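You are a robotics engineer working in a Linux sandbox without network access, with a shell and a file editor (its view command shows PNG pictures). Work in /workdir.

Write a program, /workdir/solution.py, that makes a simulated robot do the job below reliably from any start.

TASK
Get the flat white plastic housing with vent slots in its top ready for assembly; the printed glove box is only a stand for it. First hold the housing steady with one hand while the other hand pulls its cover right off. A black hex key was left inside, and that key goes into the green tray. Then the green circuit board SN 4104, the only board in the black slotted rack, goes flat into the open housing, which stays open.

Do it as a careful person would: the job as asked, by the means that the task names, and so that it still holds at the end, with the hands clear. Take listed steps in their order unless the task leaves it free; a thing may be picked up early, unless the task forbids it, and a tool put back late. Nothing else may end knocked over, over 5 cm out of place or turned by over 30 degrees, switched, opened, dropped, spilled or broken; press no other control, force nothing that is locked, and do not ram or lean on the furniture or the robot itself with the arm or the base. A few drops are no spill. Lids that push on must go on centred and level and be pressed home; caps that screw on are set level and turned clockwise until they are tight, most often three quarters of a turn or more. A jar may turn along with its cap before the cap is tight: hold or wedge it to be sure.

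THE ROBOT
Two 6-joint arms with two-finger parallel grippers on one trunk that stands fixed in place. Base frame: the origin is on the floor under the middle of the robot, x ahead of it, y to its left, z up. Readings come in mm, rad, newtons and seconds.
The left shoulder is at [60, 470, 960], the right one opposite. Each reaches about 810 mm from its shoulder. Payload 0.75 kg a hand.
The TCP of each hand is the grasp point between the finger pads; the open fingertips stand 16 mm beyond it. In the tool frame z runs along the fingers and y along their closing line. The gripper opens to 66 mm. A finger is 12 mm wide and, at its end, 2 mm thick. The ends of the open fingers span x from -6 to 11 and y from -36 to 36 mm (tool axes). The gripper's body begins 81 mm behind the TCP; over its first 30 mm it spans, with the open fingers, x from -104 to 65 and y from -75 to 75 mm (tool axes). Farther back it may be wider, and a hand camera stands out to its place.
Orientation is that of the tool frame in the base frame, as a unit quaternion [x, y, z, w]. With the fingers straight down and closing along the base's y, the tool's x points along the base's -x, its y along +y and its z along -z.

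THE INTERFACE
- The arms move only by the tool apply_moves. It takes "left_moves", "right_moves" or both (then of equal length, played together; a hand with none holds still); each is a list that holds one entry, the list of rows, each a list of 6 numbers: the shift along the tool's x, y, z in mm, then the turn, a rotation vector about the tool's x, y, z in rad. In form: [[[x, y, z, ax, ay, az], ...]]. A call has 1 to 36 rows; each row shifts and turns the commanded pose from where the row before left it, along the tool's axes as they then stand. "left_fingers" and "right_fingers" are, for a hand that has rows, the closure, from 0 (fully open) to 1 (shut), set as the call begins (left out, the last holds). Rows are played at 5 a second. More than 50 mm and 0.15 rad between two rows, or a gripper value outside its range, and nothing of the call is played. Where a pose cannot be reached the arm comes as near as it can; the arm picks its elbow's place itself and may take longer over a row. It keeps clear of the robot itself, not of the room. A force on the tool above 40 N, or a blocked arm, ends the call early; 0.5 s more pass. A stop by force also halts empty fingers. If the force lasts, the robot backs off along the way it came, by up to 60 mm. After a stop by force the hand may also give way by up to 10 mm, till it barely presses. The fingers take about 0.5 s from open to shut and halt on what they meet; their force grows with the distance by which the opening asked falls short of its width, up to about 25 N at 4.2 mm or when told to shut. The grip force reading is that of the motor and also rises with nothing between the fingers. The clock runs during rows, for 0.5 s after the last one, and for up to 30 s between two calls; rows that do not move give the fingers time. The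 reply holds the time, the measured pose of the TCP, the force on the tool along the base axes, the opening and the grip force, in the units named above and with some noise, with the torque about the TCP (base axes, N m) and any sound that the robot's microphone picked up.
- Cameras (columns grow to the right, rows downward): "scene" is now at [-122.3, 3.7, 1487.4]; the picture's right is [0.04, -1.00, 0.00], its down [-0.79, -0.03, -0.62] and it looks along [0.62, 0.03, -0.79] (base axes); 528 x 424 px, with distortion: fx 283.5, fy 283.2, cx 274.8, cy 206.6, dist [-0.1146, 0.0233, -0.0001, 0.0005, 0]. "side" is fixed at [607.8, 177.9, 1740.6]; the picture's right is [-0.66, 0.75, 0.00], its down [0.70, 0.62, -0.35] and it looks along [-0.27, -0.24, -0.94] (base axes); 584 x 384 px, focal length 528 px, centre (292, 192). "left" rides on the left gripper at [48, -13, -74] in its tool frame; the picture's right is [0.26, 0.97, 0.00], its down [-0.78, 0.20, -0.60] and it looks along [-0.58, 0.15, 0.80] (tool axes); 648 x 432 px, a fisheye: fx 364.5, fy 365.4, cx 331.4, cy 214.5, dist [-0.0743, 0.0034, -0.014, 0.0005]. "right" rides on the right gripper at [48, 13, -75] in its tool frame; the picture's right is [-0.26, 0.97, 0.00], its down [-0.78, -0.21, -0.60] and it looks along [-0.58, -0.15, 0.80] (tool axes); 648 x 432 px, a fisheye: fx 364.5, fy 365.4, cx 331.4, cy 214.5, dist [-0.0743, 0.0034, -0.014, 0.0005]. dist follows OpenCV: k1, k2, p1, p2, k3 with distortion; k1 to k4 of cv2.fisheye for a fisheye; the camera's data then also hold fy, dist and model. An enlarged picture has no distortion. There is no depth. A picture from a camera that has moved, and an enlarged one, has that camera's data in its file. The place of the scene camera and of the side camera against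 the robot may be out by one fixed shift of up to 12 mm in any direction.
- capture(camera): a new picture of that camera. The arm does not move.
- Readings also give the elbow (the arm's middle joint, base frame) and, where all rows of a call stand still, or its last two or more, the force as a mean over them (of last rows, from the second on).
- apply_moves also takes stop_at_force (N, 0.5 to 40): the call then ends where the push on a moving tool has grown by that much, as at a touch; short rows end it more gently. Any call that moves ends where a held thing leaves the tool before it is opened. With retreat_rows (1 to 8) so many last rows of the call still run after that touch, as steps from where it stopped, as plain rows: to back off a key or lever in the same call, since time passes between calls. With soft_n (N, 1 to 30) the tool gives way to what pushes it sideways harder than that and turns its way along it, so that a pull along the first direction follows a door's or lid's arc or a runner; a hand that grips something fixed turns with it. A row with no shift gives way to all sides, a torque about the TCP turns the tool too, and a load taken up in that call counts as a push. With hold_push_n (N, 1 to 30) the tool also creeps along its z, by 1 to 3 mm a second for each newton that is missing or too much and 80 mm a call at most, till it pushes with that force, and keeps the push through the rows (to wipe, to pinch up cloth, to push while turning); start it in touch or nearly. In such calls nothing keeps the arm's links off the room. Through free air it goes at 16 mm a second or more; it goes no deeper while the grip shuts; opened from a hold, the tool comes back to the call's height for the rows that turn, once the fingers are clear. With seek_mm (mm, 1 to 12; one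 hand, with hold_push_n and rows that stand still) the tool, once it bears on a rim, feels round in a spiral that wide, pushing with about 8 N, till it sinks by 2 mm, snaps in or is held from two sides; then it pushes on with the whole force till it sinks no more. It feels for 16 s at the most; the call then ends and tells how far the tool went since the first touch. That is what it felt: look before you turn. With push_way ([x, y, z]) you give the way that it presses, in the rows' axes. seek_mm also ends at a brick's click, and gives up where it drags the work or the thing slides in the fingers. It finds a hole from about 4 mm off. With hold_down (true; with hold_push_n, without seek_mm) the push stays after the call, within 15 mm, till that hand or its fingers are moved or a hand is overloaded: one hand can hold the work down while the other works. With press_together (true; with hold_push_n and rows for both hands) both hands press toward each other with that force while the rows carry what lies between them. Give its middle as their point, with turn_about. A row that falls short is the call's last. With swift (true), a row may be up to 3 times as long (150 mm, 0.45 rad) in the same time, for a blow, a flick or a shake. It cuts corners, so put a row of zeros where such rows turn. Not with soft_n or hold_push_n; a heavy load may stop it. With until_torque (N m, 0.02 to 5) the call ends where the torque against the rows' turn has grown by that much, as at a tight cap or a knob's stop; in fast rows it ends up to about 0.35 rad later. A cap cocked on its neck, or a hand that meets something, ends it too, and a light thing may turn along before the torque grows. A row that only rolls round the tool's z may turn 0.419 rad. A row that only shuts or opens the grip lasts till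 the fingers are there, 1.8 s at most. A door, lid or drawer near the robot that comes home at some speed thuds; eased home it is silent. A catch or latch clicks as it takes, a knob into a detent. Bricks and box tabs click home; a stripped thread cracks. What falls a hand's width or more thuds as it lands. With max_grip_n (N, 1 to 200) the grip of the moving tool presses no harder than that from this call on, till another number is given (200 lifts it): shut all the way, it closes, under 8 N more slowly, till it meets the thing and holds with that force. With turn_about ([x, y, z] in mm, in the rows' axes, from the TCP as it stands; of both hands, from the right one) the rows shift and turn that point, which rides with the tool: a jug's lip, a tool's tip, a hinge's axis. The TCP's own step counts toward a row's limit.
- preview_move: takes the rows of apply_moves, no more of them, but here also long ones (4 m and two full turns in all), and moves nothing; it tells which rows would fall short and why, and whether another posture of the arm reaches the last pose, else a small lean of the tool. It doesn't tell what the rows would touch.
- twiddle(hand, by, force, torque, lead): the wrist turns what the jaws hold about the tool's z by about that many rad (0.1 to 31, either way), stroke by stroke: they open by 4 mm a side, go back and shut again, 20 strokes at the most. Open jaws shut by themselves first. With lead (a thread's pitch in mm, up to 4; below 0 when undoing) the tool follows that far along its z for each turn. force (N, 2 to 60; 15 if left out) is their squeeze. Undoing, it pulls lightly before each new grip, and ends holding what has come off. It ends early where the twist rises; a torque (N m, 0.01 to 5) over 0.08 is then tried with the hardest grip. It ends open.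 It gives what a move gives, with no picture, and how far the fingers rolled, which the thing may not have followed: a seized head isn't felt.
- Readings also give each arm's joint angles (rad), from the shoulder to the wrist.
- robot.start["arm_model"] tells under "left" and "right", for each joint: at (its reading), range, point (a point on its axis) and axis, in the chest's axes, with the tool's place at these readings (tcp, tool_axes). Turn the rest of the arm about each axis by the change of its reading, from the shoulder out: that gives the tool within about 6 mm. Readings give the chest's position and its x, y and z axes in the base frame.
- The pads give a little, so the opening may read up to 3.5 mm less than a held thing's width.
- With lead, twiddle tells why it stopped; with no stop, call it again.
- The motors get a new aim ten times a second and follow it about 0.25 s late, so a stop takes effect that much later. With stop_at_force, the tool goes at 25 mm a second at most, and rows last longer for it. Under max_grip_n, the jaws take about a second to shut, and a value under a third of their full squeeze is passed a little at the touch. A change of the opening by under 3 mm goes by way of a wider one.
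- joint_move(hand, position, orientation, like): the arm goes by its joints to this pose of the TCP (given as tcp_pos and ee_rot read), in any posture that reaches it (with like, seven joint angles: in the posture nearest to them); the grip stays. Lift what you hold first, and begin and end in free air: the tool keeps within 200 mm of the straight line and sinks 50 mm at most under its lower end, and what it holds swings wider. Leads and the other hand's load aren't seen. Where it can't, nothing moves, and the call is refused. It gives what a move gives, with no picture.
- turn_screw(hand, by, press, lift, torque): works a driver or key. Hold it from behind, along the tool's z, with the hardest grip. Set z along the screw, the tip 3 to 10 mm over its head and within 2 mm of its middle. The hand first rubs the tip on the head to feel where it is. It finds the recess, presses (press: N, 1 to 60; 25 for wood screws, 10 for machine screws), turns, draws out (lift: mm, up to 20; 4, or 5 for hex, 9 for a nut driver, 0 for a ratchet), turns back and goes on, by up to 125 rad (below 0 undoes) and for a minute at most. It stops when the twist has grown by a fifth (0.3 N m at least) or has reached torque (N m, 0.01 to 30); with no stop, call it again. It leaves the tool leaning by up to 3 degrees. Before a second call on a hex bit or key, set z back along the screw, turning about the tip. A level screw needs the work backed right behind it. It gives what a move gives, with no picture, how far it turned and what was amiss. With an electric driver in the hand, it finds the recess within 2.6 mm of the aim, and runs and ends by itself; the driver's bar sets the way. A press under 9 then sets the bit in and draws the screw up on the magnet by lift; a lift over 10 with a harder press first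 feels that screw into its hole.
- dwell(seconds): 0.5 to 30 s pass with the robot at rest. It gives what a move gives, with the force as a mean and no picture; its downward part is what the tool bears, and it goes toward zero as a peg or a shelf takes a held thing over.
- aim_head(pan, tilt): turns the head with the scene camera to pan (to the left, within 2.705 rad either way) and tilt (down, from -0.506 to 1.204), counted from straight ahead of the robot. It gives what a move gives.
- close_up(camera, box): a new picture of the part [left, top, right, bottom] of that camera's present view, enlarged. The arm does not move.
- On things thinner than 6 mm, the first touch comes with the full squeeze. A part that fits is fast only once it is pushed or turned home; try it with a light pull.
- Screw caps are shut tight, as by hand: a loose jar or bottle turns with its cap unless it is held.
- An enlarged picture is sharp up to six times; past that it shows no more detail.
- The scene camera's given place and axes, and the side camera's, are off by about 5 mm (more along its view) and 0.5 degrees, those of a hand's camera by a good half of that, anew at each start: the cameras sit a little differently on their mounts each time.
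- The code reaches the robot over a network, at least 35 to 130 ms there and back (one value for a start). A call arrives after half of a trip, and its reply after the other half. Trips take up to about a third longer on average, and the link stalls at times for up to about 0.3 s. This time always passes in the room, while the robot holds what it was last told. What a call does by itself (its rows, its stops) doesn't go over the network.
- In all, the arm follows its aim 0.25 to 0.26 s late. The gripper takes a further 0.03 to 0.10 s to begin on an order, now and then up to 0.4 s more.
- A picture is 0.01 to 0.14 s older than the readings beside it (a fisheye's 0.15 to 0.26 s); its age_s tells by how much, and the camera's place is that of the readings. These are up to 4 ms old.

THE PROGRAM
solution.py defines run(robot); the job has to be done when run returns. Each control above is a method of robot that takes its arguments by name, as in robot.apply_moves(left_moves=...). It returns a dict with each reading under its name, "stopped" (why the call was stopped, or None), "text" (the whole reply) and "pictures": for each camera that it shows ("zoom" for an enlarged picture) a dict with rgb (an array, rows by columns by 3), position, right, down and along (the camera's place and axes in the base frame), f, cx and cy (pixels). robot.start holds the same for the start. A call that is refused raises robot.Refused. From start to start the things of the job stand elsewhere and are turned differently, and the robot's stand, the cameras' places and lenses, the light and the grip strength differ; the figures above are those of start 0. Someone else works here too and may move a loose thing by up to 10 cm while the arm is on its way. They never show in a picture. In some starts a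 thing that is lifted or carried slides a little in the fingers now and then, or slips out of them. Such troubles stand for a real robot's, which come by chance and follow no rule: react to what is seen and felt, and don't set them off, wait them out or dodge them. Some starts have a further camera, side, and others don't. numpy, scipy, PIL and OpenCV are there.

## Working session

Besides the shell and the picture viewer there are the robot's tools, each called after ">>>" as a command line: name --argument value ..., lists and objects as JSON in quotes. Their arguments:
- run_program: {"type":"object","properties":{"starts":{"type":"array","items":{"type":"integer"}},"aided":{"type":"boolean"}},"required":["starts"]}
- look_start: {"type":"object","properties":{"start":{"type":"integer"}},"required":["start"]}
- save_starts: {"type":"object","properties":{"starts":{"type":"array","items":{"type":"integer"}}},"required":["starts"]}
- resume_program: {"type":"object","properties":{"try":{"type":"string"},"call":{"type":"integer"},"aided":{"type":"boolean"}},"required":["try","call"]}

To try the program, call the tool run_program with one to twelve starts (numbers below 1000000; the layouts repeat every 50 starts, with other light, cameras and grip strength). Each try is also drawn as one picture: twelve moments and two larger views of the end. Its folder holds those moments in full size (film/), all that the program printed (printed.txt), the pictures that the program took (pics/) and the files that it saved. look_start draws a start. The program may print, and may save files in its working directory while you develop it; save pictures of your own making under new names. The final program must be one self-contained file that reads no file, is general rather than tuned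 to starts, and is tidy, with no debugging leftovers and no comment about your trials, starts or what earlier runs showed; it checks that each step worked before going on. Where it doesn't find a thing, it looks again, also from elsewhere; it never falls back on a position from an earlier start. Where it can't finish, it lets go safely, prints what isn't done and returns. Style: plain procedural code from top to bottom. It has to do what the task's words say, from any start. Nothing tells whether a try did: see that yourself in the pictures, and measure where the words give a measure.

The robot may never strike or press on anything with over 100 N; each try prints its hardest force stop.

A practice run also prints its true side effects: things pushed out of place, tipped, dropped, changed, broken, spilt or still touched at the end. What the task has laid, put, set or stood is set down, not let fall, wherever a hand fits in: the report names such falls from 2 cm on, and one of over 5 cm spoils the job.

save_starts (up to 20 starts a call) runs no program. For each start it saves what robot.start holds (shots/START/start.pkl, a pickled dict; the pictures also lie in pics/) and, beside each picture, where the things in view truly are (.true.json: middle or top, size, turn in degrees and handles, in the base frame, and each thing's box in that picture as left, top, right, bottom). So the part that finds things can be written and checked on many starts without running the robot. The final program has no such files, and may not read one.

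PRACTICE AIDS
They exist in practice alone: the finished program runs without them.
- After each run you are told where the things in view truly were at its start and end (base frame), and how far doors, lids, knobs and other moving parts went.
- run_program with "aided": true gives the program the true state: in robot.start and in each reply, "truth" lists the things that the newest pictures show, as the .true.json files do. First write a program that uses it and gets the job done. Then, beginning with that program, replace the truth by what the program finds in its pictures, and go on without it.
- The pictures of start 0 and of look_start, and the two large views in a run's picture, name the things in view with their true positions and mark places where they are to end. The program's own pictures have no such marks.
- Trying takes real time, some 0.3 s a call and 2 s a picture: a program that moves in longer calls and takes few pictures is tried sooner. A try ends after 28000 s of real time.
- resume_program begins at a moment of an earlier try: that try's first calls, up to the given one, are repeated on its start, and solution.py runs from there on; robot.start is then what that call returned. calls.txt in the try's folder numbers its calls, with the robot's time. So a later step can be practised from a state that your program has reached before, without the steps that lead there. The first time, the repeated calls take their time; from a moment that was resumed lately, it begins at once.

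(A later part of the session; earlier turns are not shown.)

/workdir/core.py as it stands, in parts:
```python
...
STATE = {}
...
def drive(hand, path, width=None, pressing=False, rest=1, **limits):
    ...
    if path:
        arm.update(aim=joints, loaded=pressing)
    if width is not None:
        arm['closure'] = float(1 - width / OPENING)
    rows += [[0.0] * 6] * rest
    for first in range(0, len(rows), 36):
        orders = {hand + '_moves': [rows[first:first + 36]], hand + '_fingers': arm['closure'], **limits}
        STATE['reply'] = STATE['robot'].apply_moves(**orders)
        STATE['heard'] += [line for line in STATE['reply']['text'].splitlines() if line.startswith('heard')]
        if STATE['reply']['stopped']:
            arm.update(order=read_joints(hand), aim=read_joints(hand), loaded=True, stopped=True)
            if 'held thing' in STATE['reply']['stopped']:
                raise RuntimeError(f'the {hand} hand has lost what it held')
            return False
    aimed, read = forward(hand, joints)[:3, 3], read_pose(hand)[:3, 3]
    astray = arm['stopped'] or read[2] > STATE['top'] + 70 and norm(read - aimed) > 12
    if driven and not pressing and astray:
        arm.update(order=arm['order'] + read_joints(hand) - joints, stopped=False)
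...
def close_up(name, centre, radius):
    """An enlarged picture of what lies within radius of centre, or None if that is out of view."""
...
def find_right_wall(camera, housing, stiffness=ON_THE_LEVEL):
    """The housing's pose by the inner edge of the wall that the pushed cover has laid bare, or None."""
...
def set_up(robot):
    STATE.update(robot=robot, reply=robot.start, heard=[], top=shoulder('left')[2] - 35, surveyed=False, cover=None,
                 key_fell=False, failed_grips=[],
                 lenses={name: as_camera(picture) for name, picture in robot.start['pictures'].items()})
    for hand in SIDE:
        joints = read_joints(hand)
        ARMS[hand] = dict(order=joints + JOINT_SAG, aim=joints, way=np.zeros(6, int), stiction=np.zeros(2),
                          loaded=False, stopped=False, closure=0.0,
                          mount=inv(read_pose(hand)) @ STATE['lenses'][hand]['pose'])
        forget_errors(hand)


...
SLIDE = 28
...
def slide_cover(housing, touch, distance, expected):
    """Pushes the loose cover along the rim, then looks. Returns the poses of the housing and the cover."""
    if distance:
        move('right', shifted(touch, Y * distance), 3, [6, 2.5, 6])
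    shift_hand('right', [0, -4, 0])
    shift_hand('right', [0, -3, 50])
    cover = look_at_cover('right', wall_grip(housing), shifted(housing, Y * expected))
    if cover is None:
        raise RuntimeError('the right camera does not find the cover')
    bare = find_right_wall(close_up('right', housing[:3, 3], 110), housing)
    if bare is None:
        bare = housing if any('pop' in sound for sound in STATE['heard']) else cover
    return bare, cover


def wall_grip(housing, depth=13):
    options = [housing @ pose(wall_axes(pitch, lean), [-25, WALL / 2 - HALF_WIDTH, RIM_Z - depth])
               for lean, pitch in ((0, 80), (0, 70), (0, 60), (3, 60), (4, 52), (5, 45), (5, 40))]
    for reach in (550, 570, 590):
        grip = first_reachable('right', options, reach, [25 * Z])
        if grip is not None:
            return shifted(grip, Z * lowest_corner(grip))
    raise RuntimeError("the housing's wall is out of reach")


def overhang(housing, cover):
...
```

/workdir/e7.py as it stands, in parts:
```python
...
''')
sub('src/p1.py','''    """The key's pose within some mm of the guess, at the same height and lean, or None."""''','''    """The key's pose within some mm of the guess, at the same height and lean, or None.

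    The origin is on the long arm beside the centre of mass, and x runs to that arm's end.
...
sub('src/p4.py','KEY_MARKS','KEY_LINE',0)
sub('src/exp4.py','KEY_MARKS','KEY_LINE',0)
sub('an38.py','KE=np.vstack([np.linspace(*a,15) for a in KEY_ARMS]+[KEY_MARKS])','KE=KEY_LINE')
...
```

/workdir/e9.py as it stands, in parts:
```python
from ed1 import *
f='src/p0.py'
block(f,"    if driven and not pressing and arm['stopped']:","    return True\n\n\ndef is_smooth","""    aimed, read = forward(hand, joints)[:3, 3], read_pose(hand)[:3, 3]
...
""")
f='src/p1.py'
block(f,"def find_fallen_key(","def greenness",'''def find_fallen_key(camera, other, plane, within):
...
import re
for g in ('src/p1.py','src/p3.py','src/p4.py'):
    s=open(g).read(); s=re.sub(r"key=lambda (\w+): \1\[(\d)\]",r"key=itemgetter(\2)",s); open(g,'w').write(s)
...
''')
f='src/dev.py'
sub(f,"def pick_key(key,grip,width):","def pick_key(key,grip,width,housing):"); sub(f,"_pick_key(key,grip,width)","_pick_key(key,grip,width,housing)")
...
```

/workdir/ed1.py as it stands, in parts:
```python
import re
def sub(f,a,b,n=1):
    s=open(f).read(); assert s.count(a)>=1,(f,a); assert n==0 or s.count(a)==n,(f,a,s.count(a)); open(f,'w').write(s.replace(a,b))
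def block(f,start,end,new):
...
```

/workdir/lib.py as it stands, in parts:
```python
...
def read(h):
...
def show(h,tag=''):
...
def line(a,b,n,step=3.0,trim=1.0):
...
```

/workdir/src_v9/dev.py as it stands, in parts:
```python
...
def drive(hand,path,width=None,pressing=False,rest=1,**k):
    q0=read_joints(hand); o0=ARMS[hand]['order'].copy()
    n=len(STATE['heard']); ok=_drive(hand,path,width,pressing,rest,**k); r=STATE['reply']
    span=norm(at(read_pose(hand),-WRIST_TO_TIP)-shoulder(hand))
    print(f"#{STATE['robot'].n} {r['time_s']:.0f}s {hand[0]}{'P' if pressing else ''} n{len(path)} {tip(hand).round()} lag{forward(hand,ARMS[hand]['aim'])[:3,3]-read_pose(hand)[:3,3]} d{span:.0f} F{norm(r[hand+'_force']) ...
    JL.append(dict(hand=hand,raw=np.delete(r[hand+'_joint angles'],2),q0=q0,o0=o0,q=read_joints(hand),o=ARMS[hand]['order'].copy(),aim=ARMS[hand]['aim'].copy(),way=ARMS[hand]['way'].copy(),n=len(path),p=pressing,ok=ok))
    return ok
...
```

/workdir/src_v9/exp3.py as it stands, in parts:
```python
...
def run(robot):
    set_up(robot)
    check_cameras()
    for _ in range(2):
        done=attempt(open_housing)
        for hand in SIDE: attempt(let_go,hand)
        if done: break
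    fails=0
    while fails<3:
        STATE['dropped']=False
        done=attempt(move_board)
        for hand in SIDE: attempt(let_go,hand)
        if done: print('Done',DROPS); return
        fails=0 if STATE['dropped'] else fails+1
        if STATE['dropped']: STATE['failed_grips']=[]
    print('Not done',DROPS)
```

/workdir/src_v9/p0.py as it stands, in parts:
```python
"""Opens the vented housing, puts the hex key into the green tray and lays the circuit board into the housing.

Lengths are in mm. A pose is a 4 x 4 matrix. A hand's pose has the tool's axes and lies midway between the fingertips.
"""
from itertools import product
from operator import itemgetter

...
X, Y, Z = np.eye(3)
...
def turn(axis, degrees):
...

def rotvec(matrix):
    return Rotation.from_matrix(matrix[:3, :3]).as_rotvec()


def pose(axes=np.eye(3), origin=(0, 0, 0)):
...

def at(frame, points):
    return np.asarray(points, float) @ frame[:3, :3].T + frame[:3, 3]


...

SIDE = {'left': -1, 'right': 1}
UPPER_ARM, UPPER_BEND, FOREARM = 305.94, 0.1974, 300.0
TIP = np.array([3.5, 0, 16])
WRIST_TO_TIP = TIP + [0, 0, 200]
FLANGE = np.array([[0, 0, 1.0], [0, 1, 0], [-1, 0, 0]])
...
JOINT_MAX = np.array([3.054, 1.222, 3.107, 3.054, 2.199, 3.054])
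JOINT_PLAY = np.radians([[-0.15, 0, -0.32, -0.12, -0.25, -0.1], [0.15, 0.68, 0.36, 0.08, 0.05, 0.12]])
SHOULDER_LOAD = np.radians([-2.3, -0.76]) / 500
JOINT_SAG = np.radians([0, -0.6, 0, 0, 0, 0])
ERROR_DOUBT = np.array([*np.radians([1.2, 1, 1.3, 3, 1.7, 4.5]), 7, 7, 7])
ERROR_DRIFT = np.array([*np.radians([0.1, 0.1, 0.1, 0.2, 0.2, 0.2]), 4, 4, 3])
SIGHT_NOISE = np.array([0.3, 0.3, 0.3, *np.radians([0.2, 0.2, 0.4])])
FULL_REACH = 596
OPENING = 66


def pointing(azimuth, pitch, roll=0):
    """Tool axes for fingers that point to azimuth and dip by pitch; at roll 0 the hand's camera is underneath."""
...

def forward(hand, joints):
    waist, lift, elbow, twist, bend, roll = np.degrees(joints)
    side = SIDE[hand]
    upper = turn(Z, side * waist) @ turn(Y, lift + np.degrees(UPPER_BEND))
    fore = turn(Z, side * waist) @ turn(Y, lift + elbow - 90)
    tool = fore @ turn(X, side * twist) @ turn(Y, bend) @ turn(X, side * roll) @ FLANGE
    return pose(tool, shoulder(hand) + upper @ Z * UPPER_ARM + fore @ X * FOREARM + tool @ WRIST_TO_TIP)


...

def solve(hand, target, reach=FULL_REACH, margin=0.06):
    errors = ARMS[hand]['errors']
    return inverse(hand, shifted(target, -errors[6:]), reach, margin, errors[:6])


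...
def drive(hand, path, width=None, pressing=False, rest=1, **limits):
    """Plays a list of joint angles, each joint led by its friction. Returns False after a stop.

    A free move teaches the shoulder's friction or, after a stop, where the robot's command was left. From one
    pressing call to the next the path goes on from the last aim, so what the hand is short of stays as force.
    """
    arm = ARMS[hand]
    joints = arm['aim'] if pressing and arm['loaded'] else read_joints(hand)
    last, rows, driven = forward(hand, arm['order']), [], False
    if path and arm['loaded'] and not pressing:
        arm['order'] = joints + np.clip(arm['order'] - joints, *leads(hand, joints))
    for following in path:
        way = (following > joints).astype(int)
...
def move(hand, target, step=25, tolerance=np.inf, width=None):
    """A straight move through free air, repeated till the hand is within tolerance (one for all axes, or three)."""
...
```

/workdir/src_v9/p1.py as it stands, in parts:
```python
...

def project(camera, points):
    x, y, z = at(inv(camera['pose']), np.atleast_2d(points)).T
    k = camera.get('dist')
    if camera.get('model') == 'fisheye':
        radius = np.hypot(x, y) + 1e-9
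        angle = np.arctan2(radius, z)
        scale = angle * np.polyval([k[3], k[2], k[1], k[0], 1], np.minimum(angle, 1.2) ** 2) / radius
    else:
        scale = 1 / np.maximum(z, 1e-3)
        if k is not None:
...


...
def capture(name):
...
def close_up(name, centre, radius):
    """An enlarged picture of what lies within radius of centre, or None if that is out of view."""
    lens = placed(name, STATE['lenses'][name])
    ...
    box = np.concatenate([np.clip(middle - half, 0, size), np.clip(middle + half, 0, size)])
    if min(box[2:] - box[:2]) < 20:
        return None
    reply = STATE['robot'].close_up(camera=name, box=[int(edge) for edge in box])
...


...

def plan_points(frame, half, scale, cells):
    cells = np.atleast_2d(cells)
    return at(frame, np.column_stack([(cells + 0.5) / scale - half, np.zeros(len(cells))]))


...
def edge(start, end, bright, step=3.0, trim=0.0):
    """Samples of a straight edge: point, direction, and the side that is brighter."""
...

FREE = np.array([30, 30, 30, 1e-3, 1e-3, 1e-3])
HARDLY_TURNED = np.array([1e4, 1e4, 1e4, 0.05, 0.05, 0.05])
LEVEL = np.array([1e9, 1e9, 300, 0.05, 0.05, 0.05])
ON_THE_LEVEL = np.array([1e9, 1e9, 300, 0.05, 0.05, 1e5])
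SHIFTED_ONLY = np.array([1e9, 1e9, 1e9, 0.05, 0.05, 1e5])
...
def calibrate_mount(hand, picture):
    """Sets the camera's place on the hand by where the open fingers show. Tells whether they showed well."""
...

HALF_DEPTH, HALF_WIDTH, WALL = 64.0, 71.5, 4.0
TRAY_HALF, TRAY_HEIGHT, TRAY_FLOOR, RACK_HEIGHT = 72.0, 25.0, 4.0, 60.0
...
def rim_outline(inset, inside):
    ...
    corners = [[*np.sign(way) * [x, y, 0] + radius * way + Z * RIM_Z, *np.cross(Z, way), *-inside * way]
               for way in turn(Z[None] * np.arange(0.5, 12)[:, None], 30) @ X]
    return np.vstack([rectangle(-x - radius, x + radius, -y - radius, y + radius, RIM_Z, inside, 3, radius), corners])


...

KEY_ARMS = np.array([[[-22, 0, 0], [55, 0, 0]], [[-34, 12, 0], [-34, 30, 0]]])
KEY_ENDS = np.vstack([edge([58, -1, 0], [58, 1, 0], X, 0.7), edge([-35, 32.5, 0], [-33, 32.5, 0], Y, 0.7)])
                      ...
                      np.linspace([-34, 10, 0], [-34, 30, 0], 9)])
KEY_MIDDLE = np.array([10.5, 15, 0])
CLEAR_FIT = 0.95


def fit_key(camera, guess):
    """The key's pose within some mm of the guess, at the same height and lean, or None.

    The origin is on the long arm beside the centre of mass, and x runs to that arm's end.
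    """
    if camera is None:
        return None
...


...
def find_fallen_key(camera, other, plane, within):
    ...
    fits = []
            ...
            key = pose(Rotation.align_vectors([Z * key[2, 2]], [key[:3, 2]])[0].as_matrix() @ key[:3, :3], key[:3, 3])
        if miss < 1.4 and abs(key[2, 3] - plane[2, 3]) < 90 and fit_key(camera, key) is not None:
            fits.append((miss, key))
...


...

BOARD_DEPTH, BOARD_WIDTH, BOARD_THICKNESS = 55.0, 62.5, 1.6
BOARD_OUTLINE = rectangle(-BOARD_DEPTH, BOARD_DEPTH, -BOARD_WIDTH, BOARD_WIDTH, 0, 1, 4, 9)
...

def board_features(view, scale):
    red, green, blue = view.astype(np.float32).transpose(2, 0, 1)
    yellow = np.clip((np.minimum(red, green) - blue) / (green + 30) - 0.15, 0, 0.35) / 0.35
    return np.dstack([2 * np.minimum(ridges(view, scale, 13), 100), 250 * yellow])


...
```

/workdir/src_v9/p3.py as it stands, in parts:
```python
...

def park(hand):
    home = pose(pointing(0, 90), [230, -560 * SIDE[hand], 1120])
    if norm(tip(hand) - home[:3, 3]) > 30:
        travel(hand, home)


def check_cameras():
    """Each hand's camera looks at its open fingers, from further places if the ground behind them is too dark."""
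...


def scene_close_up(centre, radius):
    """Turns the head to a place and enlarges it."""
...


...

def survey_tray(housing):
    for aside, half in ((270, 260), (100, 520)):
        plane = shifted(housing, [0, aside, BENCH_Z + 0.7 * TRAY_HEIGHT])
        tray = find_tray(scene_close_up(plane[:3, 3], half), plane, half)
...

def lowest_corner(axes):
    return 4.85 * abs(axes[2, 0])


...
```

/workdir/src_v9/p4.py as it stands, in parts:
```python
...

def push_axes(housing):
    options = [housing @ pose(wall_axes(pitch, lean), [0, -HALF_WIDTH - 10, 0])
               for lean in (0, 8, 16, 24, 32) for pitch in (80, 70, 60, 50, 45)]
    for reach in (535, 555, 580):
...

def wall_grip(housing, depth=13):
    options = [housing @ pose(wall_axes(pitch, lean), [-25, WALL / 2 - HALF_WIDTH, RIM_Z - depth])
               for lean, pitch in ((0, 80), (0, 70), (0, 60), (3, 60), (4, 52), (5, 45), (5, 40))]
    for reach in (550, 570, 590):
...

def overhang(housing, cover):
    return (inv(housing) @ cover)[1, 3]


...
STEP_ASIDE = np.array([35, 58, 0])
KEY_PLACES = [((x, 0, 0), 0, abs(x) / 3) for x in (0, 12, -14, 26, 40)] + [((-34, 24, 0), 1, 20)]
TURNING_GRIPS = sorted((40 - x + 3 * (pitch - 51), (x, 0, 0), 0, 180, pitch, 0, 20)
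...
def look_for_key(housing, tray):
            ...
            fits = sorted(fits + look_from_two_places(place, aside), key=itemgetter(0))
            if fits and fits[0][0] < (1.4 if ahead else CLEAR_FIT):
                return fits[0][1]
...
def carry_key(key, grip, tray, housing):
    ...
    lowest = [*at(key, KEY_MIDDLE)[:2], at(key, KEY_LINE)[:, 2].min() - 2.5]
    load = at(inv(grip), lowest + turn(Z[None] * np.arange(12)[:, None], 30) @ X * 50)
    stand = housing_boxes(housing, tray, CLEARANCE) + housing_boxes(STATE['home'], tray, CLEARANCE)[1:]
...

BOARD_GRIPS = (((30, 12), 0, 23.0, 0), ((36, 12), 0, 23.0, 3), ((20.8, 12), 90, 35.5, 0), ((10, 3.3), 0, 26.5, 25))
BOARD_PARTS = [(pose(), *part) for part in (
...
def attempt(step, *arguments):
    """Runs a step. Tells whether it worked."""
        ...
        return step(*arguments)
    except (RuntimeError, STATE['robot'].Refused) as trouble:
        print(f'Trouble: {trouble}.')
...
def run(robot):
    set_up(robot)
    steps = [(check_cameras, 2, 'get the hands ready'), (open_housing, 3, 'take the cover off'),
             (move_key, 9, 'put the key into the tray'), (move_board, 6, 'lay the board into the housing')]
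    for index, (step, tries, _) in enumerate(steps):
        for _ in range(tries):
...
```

```bash
cd /workdir && for r in 031_start14 032_start82 034_start37 036_start120; do echo "--- $r"; awk '/== hold_housing/{exit} {print}' runs/$r/log.txt | grep -v "close_up\|capture\|calibrate" | grep "H\[\|C\[\|right_wall\|heard\|STOP" | tail -n +2 | sed 's/  */ /g; s/, /,/g' | cut -c1-140; done
```

```text
--- 031_start14
#42 54s rP n1 [ 331 -142 912] lag[-0.7 0.9 -0.9] d424 F16 op2.9 H[340,-72,880]/-90/0 C[340,-72,897]/-90/0 
#46 58s rP n1 [ 332 -140 912] lag[-2.3 5.6 -0.8] d427 F21 op1.7 H[340,-70,880]/-90/0 C[340,-70,897]/-90/0 
#51 62s lP n1 [332 3 893] lag[-0.3 -0.7 -4.7] d402 F8 op55.8 H[340,-74,880]/-90/0 C[338,-62,897]/-91/0 heard: pop 
#53 66s r n6 [ 333 -116 913] lag[-0.5 -0.2 -1.1] d446 F18 op3.1 C[339,-46,897]/-90/0 
 7 find_right_wall [333.2 -62.7 914.3] h0.2 t0.0 0.7142857142857143 
#64 80s r n4 [ 331 -110 912] lag[ 0.2 0.5 -0.8] d450 F18 op3.8 C[339,-39,897]/-90/0 
 9 find_right_wall [333.2 -62.9 914.3] h0.1 t0.0 0.8285714285714286 
--- 032_start82
#36 51s lP n1 [378 117 887] lag[-1 0.7 -0 ] d363 F16 op55.9 H[379,48,880]/-90/0 C[379,48,897]/-90/0 
#39 54s rP n1 [377 -32 912] lag[-0.8 2.1 0.5] d506 F22 op3.3 H[380,50,880]/-90/0 C[380,50,897]/-90/0 
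#43 58s lP n1 [378 120 887] lag[-3.5 -3.4 0.1] d359 F17 op56.2 H[380,52,880]/-89/0 C[380,52,897]/-89/0 
#49 65s lP n1 [374 115 888] lag[-1.6 -1.5 -0.3] d359 F15 op56.1 H[377,46,880]/-90/0 C[375,60,897]/-92/0 
#51 69s r n7 [378 -4 914] lag[-0.9 -0 -1.4] d530 F22 op3.4 C[381,77,897]/-90/0 
 7 find_right_wall [377.7 40.6 913.9] h0.4 t0.0 1.0 
--- 034_start37
#40 50s rP n1 [317 -32 896] lag[-1.5 4.4 0.4] d522 F28 op1.4 H[310,52,880]/-90/0 C[310,52,897]/-90/0 
#45 55s lP n1 [316 115 875] lag[-0.7 -2.3 -2.3] d304 F11 op56.0 H[307,49,880]/-90/0 C[307,60,897]/-90/0 heard: pop 
#46 56s rP n1 [313 -23 898] lag[ 1.5 1.3 -0.7] d526 F21 op2.9 C[307,62,897]/-90/0 
#49 61s r n6 [320 -6 898] lag[-1.4 0.5 -2.1] d542 F24 op2.8 C[309,72,897]/-90/0 
 7 find_right_wall [318.6 40.3 899. ] h-0.2 t0.0 1.0 
#58 71s r n4 [317 -7 896] lag[-1.1 0.5 0.1] d541 F23 op3.4 C[308,79,897]/-90/0 
 9 find_right_wall [318.6 40.8 899. ] h-0.2 t0.0 1.0 
--- 036_start120
 3 find_cover [434.9 80.1 910.9] h0.5 t0.7 H[441,79,880]/-90/0 C[441,79,897]/-90/0
#45 55s rP n1 [434 5 913] lag[-4.7 3.8 -0.2] d517 F22 op2.8 H[442,81,880]/-90/0 C[442,81,897]/-90/0 
#49 59s rP n1 [434 7 913] lag[-11.3 10 -0 ] d522 F27 op2.1 H[442,83,880]/-90/0 C[442,83,897]/-90/0 
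#63 72s rP n1 [436 9 912] lag[-25.1 23.6 0.2] d530 F39 op0.2 H[444,83,879]/-90/0 C[444,83,897]/-90/0 
#65 75s r n1 [442 1 914] lag[-6.2 5.1 -1.5] d529 F17 op2.1 H[446,76,880]/-87/0 C[446,76,897]/-87/0 
#66 77s l n6 [432 175 884] lag[0.7 0.4 0.9] d401 F6 op56.1 H[446,80,880]/-88/0 C[446,80,897]/-88/0 
 7 find_right_wall [433.4 71.6 911.2] h-0.1 t0.0 0.6060606060606061 
#74 86s r n3 [442 3 909] lag[-1.6 -0.5 1.8] d519 F21 op3.7 H[446,83,880]/-88/0 C[446,83,897]/-88/0 
#80 93s r n9 [443 25 914] lag[-1.9 -0.1 -2.5] d539 F23 op3.4 H[450,101,880]/-87/0 C[450,101,897]/-87/0 
 9 find_right_wall None 0.2727272727272727 
#121 139s rP n1 [447 27 912] lag[-6.6 6.4 0.4] d522 F24 op2.6 H[451,103,880]/-88/0 C[451,103,897]/-88/0 
#128 146s lP n1 [436 172 885] lag[-0.3 -1.7 -1.6] d397 F14 op55.9 H[448,97,880]/-87/0 C[448,114,898]/-88/1 heard: pop 
#129 148s l n5 [440 196 886] lag[-0.9 0.6 -1 ] d394 F13 op55.9 C[448,116,897]/-89/0 
#130 150s r n7 [446 53 914] lag[ 0.3 -0 -0.9] d542 F23 op3.3 C[450,124,897]/-88/0 
 17 find_right_wall [443.2 99.2 911.2] h3.2 t0.0 0.9444444444444444 
```

```bash
cd /workdir && cat > e10.py <<'E'
from ed1 import *
f='src/p3.py'
s=open('src/p4.py').read()
f='src/p4.py'
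block(f,"    bare = find_right_wall(close_up('right', housing[:3, 3], 110), housing)","\n\n\ndef wall_grip","""    bare = find_right_wall(close_up('right', housing[:3, 3], 110), housing)
    if STATE['popped']:
        return housing if bare is None else bare, cover
    return cover if bare is None or overhang(bare, cover) < SLIDE - 8 else bare, cover""")
sub('src/p0.py',"""        STATE['heard'] += [line for line in STATE['reply']['text'].splitlines() if line.startswith('heard')]
""","""        STATE['popped'] |= any(line.startswith('heard') and 'pop' in line for line in STATE['reply']['text'].split('\\n'))
""")
sub('src/p3.py',"heard=[], ","popped=False, ")
sub('src/dev.py',"n=len(STATE['heard']); ","")
sub('src/dev.py',"*STATE['heard'][n:],","*[l for l in r['text'].splitlines() if l.startswith('heard')],")
E
python3 e10.py && ./mk.sh exp.py && cat > fin.sh <<'E'
#!/bin/bash
cd /workdir; ./mk.sh exp.py; grep -v "STATE\['dbg'\]\|STATE\['miss'\]" core.py > final.py; cp final.py solution.py; python3 -c "import solution"
awk 'length>120{print FILENAME": "FNR": "length}' solution.py; wc solution.py
E
chmod +x fin.sh; ./fin.sh; python3 -m pyflakes solution.py 2>&1 | head; python3 - <<'E'
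import ast,re
s=open('/workdir/solution.py').read(); t=ast.parse(s)
names=[n.name for n in t.body if isinstance(n,ast.FunctionDef)]+[x.id for n in t.body if isinstance(n,ast.Assign) for tg in n.targets for x in ast.walk(tg) if isinstance(x,ast.Name)]
for n in names:
    if len(re.findall(r'\b'+n+r'\b',s))<2: print('unused',n)
for n in t.body:
    if isinstance(n,ast.FunctionDef):
        loads={x.id for x in ast.walk(n) if isinstance(x,ast.Name) and isinstance(x.ctx,ast.Load)}
        st={x.id for x in ast.walk(n) if isinstance(x,ast.Name) and isinstance(x.ctx,ast.Store)}|{a.arg for a in n.args.args}
        u=st-loads-{'_'}
        if u: print(n.name,u)
print(len([n for n in t.body if isinstance(n,ast.FunctionDef)]),[n.name for n in t.body if isinstance(n,ast.FunctionDef) and not ast.get_docstring(n)])
E
```

```text
solution.py: 257: 121
solution.py: 377: 121
solution.py: 684: 122
solution.py: 712: 121
solution.py: 870: 124
solution.py: 1617: 121
 1788 11364 87027 solution.py
python3.13: No module named pyflakes
unused run
unused LEVEL
157 ['unit', 'turn', 'rotvec', 'pose', 'at', 'shifted', 'heading', 'tilt', 'levelled', 'shoulder', 'forward', 'read_pose', 'read_joints', 'opening', 'hand_pose', 'tip', 'forget_errors', 'solve', 'is_smooth', 'follow', 'aimed_pose', 'nudge', 'set_fingers', 'project', 'as_camera', 'capture', 'plan_points', 'disc', 'greenness', 'board_features', 'set_up', 'park', 'survey_tray', 'go_to_view', 'lowest_corner', 'withdraw_brace', 'push_axes', 'wall_grip', 'overhang', 'holds_cover', 'tray_boxes', 'lies_flat', 'upside_down', 'holds_key', 'tray_floor', 'release_key', 'key_is_laid', 'rack_level', 'holds_board', 'carry_board', 'lies_flat_in', 'run']
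```

```bash
cd /workdir && for n in 257 377 684 712 870 1617; do sed -n ${n}p solution.py; done; grep -n "camera is None\|is None else find" solution.py; grep -n "dist\b\|'model'" solution.py | head
```

```text
        STATE['popped'] |= any(line.startswith('heard') and 'pop' in line for line in STATE['reply']['text'].split('\n'))
    """Goes down to the target, and up to beyond farther, till the hand is borne. Returns its height above the target."""
        inside = cv2.matchTemplate(prints, cv2.fillConvexPoly(np.zeros((200, 200), np.float32), outline, 1), cv2.TM_CCORR)
KEY_LINE = np.vstack([np.linspace([55, 0, 0], [-24, 0, 0], 33), [[-27, 0.5, 0], [-30, 2, 0], [-32, 4, 0], [-33.5, 7, 0]],
                      for x, y in ((12, 36), (35, 43), (15, -46)) for way in turn(Z[None] * np.arange(8)[:, None], 45) @ X])
    """The easiest way to take and lay the board: its cost, the hand, the hand's pose on the board, span, flip, slope."""
627:    ends = None if camera is None else find_slot_ends(camera, guess, half)
655:    if camera is None:
700:    if camera is None:
723:    if camera is None:
741:    if camera is None:
830:    if camera is None:
891:    if camera is None:
13:from scipy.spatial.distance import cdist
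395:    k = camera.get('dist')
396:    if camera.get('model') == 'fisheye':
769:    gaps = [cdist(pixels, project(camera, at(key, KEY_LINE))) * norm((key - camera['pose'])[:3, 3]) / camera['f']
```

```bash
cd /workdir && cp -r src src_v10 && cat > e11.py <<'E'
from ed1 import *
f='src/p0.py'
sub(f,'''"""Opens the vented housing, puts the hex key into the green tray and lays the circuit board into the housing.

Lengths''','''"""Opens the vented housing, puts the hex key into the green tray and lays the circuit board into the housing.

The scene camera finds the things, and the camera of the working hand finds them again from close by. Each arm's
errors are corrected on the housing. Every step starts from a new look, so it is simply taken again after a mishap.

Lengths''')
sub(f,"""        STATE['popped'] |= any(line.startswith('heard') and 'pop' in line for line in STATE['reply']['text'].split('\\n'))
""","""        STATE['popped'] |= bool(re.search('^heard.*pop', STATE['reply']['text'], re.MULTILINE))
""")
sub(f,"from itertools import product\n","import re\nfrom itertools import product\n")
sub(f,'"""Goes down to the target, and up to beyond farther, till the hand is borne. Returns its height above the target."""','"""Goes down to the target, and up to beyond farther, till the hand is borne. Returns its height over it."""')
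sub(f,"SIDE = {'left': -1, 'right': 1}\n","# The links and the ranges of the six joints that move.\nSIDE = {'left': -1, 'right': 1}\n")
sub(f,"JOINT_PLAY =","# How far the soft joints trail their orders.\nJOINT_PLAY =")
sub(f,"ERROR_DOUBT =","# How far an arm may be from its readings (joints, then base), how that drifts, and how well a camera places a thing.\nERROR_DOUBT =")
sub(f,"FULL_REACH = 596\nOPENING = 66\n","")
sub(f,"TIP = np.array([3.5, 0, 16])\n","FULL_REACH, OPENING = 596, 66\nTIP = np.array([3.5, 0, 16])\n")
sub(f,"def at(frame, points):\n",'def at(frame, points):\n    """Points given in the frame, as seen from outside it."""\n')
sub(f,"def forward(hand, joints):\n",'def forward(hand, joints):\n    """The hand\'s pose at these joint angles."""\n')
sub(f,"def solve(hand, target, reach=FULL_REACH, margin=0.06):\n",'def solve(hand, target, reach=FULL_REACH, margin=0.06):\n    """The readings at which the hand truly takes the pose, or None."""\n')
sub(f,"    A free move teaches the shoulder's friction or, after a stop, where the robot's command was left. From one\n    pressing call to the next the path goes on from the last aim, so what the hand is short of stays as force.",
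"    A free move teaches the shoulder's friction or, after a stop or a wide miss high up, where the robot's command is.\n    From one pressing call to the next the path goes on from the last aim, so what the hand is short of stays as force.")
f='src/p1.py'
sub(f,"""        inside = cv2.matchTemplate(prints, cv2.fillConvexPoly(np.zeros((200, 200), np.float32), outline, 1), cv2.TM_CCORR)
        scores = scores / len(points) - np.minimum(inside / 60, 1.5)
""","""        inside = cv2.fillConvexPoly(np.zeros((200, 200), np.float32), outline, 1)
        scores = scores / len(points) - np.minimum(cv2.matchTemplate(prints, inside, cv2.TM_CCORR) / 60, 1.5)
""")
block(f,"KEY_LINE = ","KEY_MIDDLE =","""KEY_BEND = [[-27, 0.5, 0], [-30, 2, 0], [-32, 4, 0], [-33.5, 7, 0]]
KEY_LINE = np.vstack([np.linspace([55, 0, 0], [-24, 0, 0], 33), KEY_BEND, np.linspace([-34, 10, 0], [-34, 30, 0], 9)])
""")
sub(f,"""                      for x, y in ((12, 36), (35, 43), (15, -46)) for way in turn(Z[None] * np.arange(8)[:, None], 45) @ X])""","""                      for x, y in ((12, 36), (35, 43), (15, -46)) for way in compass(8)])""")
sub(f,"for way in turn(Z[None] * np.arange(0.5, 12)[:, None], 30) @ X]","for way in compass(24)[1::2]]")
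sub('src/p4.py',"lowest + turn(Z[None] * np.arange(12)[:, None], 30) @ X * 50)","lowest + 50 * compass(12))")
sub('src/p0.py',"def rotvec(matrix):",'''def compass(count):
    """So many level directions, evenly spread from x on."""
    return turn(np.outer(range(count), Z), 360 / count) @ X


def rotvec(matrix):''')
sub(f,"LEVEL = np.array([1e9, 1e9, 300, 0.05, 0.05, 0.05])\nON","ON")
sub(f,"FREE = np.array([30","# How firmly a fit is held to its guess: in three turns, then in three shifts.\nFREE = np.array([30")
sub(f,'''    """An enlarged picture of what lies within radius of centre, or None if that is out of view."""''','''    """An enlarged picture of what lies within radius of centre."""''')
sub(f,"""    if min(box[2:] - box[:2]) < 20:
        return None""","""    if min(box[2:] - box[:2]) < 20:
        raise RuntimeError(f'the {name} camera does not look at {centre.round()}')""")
sub(f,"ends = None if camera is None else find_slot_ends","ends = find_slot_ends")
sub(f,"    if camera is None:\n        return None\n","",0)
sub(f,"    if camera is None:\n        return\n","",0)
sub(f,"def project(camera, points):\n",'def project(camera, points):\n    """The pixels at which points show."""\n')
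sub(f,"def plan_points(frame, half, scale, cells):\n",'def plan_points(frame, half, scale, cells):\n    """Where cells of a plan view lie."""\n')
sub(f,"HALF_DEPTH, HALF_WIDTH, WALL = 64.0","# The housing's frame is that of the shut cover's top, with x away from the robot; heights are counted from there.\nHALF_DEPTH, HALF_WIDTH, WALL = 64.0")
sub(f,"BOARD_DEPTH, BOARD_WIDTH, BOARD_THICKNESS = 55.0","# The board's half sizes and the parts on it by which it is known, from the middle of its top.\nBOARD_DEPTH, BOARD_WIDTH, BOARD_THICKNESS = 55.0")
sub(f,"KEY_ARMS = np","# The key's origin is on its long arm, beside the centre of mass; x runs to that arm's end and y along the short one.\nKEY_ARMS = np")
sub(f,'''    """The key's pose within some mm of the guess, at the same height and lean, or None.

    The origin is on the long arm beside the centre of mass, and x runs to that arm's end.
    """
''','''    """The key's pose within some mm of the guess, at the same height and lean, or None."""
''')
sub(f,"CLEAR_FIT = 0.95\n","CLEAR_FIT, DOUBTFUL_FIT = 0.95, 1.4\n")
sub(f,"if miss < 1.4 and","if miss < DOUBTFUL_FIT and")
sub(f,"def board_features(view, scale):\n",'def board_features(view, scale):\n    """Two layers: how far each pixel is part of something narrow and bright, and how yellow it is."""\n')
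f='src/p3.py'
block(f,"def check_cameras","def scene_close_up",'''def check_camera(hand):
    """The hand's camera looks at its open fingers, from further places if the ground behind them is too dark."""
    park(hand)
    brightest = 0
    for ahead, inward in ((0, 0), (40, -60), (40, 90), (80, 200)):
        move(hand, pose(pointing(0, 90), [230 + ahead, (inward - 560) * SIDE[hand], 1120]), width=OPENING)
        picture = capture(hand)
        brightest = np.maximum(brightest, picture['grey'])
        if calibrate_mount(hand, dict(picture, grey=brightest)):
            break
    park(hand)


''')
sub(f,"def park(hand):\n",'def park(hand):\n    """Takes the hand aside and up, out of the scene camera\'s view of the work."""\n')
sub(f,"def survey_tray(housing):\n",'def survey_tray(housing):\n    """The tray\'s pose by the scene camera, sought to the left of the housing and then all over the bench."""\n')
sub(f,"def lowest_corner(axes):\n",'def lowest_corner(axes):\n    """How far the lower corner of a fingertip hangs under its middle."""\n')
f='src/p4.py'
sub(f,'"""The easiest way to take and lay the board: its cost, the hand, the hand\'s pose on the board, span, flip, slope."""','"""The easiest way to take and lay the board: its cost, the hand, its pose on the board, span, flip and slope."""')
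sub(f,"(1.4 if ahead else CLEAR_FIT)","(DOUBTFUL_FIT if ahead else CLEAR_FIT)")
sub(f,"def push_axes(housing):\n",'def push_axes(housing):\n    """The most upright axes in which the right hand easily pushes the cover\'s edge."""\n')
sub(f,"def wall_grip(housing, depth=13):\n",'def wall_grip(housing, depth=13):\n    """The right hand\'s pose astride the housing\'s right wall."""\n')
sub(f,"def overhang(housing, cover):\n",'def overhang(housing, cover):\n    """How far the cover stands out to the left of the housing."""\n')
sub(f,"KEY_PLACES = [","# Places to grip: the point, the axis that the key runs along there, and how doubtful the place is.\nKEY_PLACES = [")
sub(f,"BOARD_GRIPS = (","# Tall parts to grip: their middle, the fingers' azimuth, the span and how doubtful the grip is.\nBOARD_GRIPS = (")
sub(f,"    except (RuntimeError, STATE['robot'].Refused) as trouble:","    except (RuntimeError, ValueError, STATE['robot'].Refused) as trouble:")
sub(f,"""    steps = [(check_cameras, 2, 'get the hands ready'), (open_housing, 3, 'take the cover off'),
             (move_key, 9, 'put the key into the tray'), (move_board, 6, 'lay the board into the housing')]
""","""    for hand in SIDE:
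        attempt(check_camera, hand)
    steps = [(open_housing, 3, 'take the cover off'), (move_key, 9, 'put the key into the tray'),
             (move_board, 6, 'lay the board into the housing')]
""")
for g in ('src/exp3.py','src/exp4.py'): sub(g,"check_cameras()","[check_camera(h) for h in SIDE]")
E
python3 e11.py && ./fin.sh && python3 - <<'E'
import sys; sys.path.insert(0,'/workdir')
import numpy as np, core, importlib.util
old={}; exec(open('/workdir/src_v10/p0.py').read()+open('/workdir/src_v10/p1.py').read(),old)
for n in ('RIM_EDGES','BOARD_EDGES','KEY_LINE','COVER_EDGES'): print(n,np.abs(old[n]-getattr(core,n)).max())
E
tail -48 solution.py
```

```text
 1801 11647 88558 solution.py
RIM_EDGES 0.0
BOARD_EDGES 0.0
KEY_LINE 0.0
COVER_EDGES 0.0
    if not pick_board(hand, hold, span, board, housing):
        return False
    STATE['failed_grips'].pop()
    place_board(hand, hold, span, flip, slope)
    park(hand)
    housing = survey_open_housing()
    return lies_flat_in(survey_board(housing)[0], housing)


# ---------------------------------------------------------------- the job

def let_go(hand):
    """Sets down what the hand still holds, and takes the hand away."""
    if ARMS[hand]['closure'] == 1 and opening(hand) > 1.5:
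        while lag(hand)[2] > -3.5 or not ARMS[hand]['loaded']:
            if tip(hand)[2] < STATE['top'] + BENCH_Z or not nudge(hand, -3 * Z):
                break
        set_fingers(hand, min(opening(hand) + 12, OPENING))
        shift_hand(hand, Z * 50, 10)
    park(hand)


def attempt(step, *arguments):
    """Runs a step. Tells whether it worked."""
    try:
        return step(*arguments)
    except (RuntimeError, ValueError, STATE['robot'].Refused) as trouble:
        print(f'Trouble: {trouble}.')
        return False


def run(robot):
    set_up(robot)
    for hand in SIDE:
        attempt(check_camera, hand)
    steps = [(open_housing, 3, 'take the cover off'), (move_key, 9, 'put the key into the tray'),
             (move_board, 6, 'lay the board into the housing')]
    for index, (step, tries, _) in enumerate(steps):
        for _ in range(tries):
            done = attempt(step)
            for hand in SIDE:
                attempt(let_go, hand)
            if done:
                break
        else:
            print('Not done:', ', '.join(task for _, _, task in steps[index:]) + '.')
            return
    print('Done: the cover is off, the key is in the tray and the board lies in the housing.')
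```

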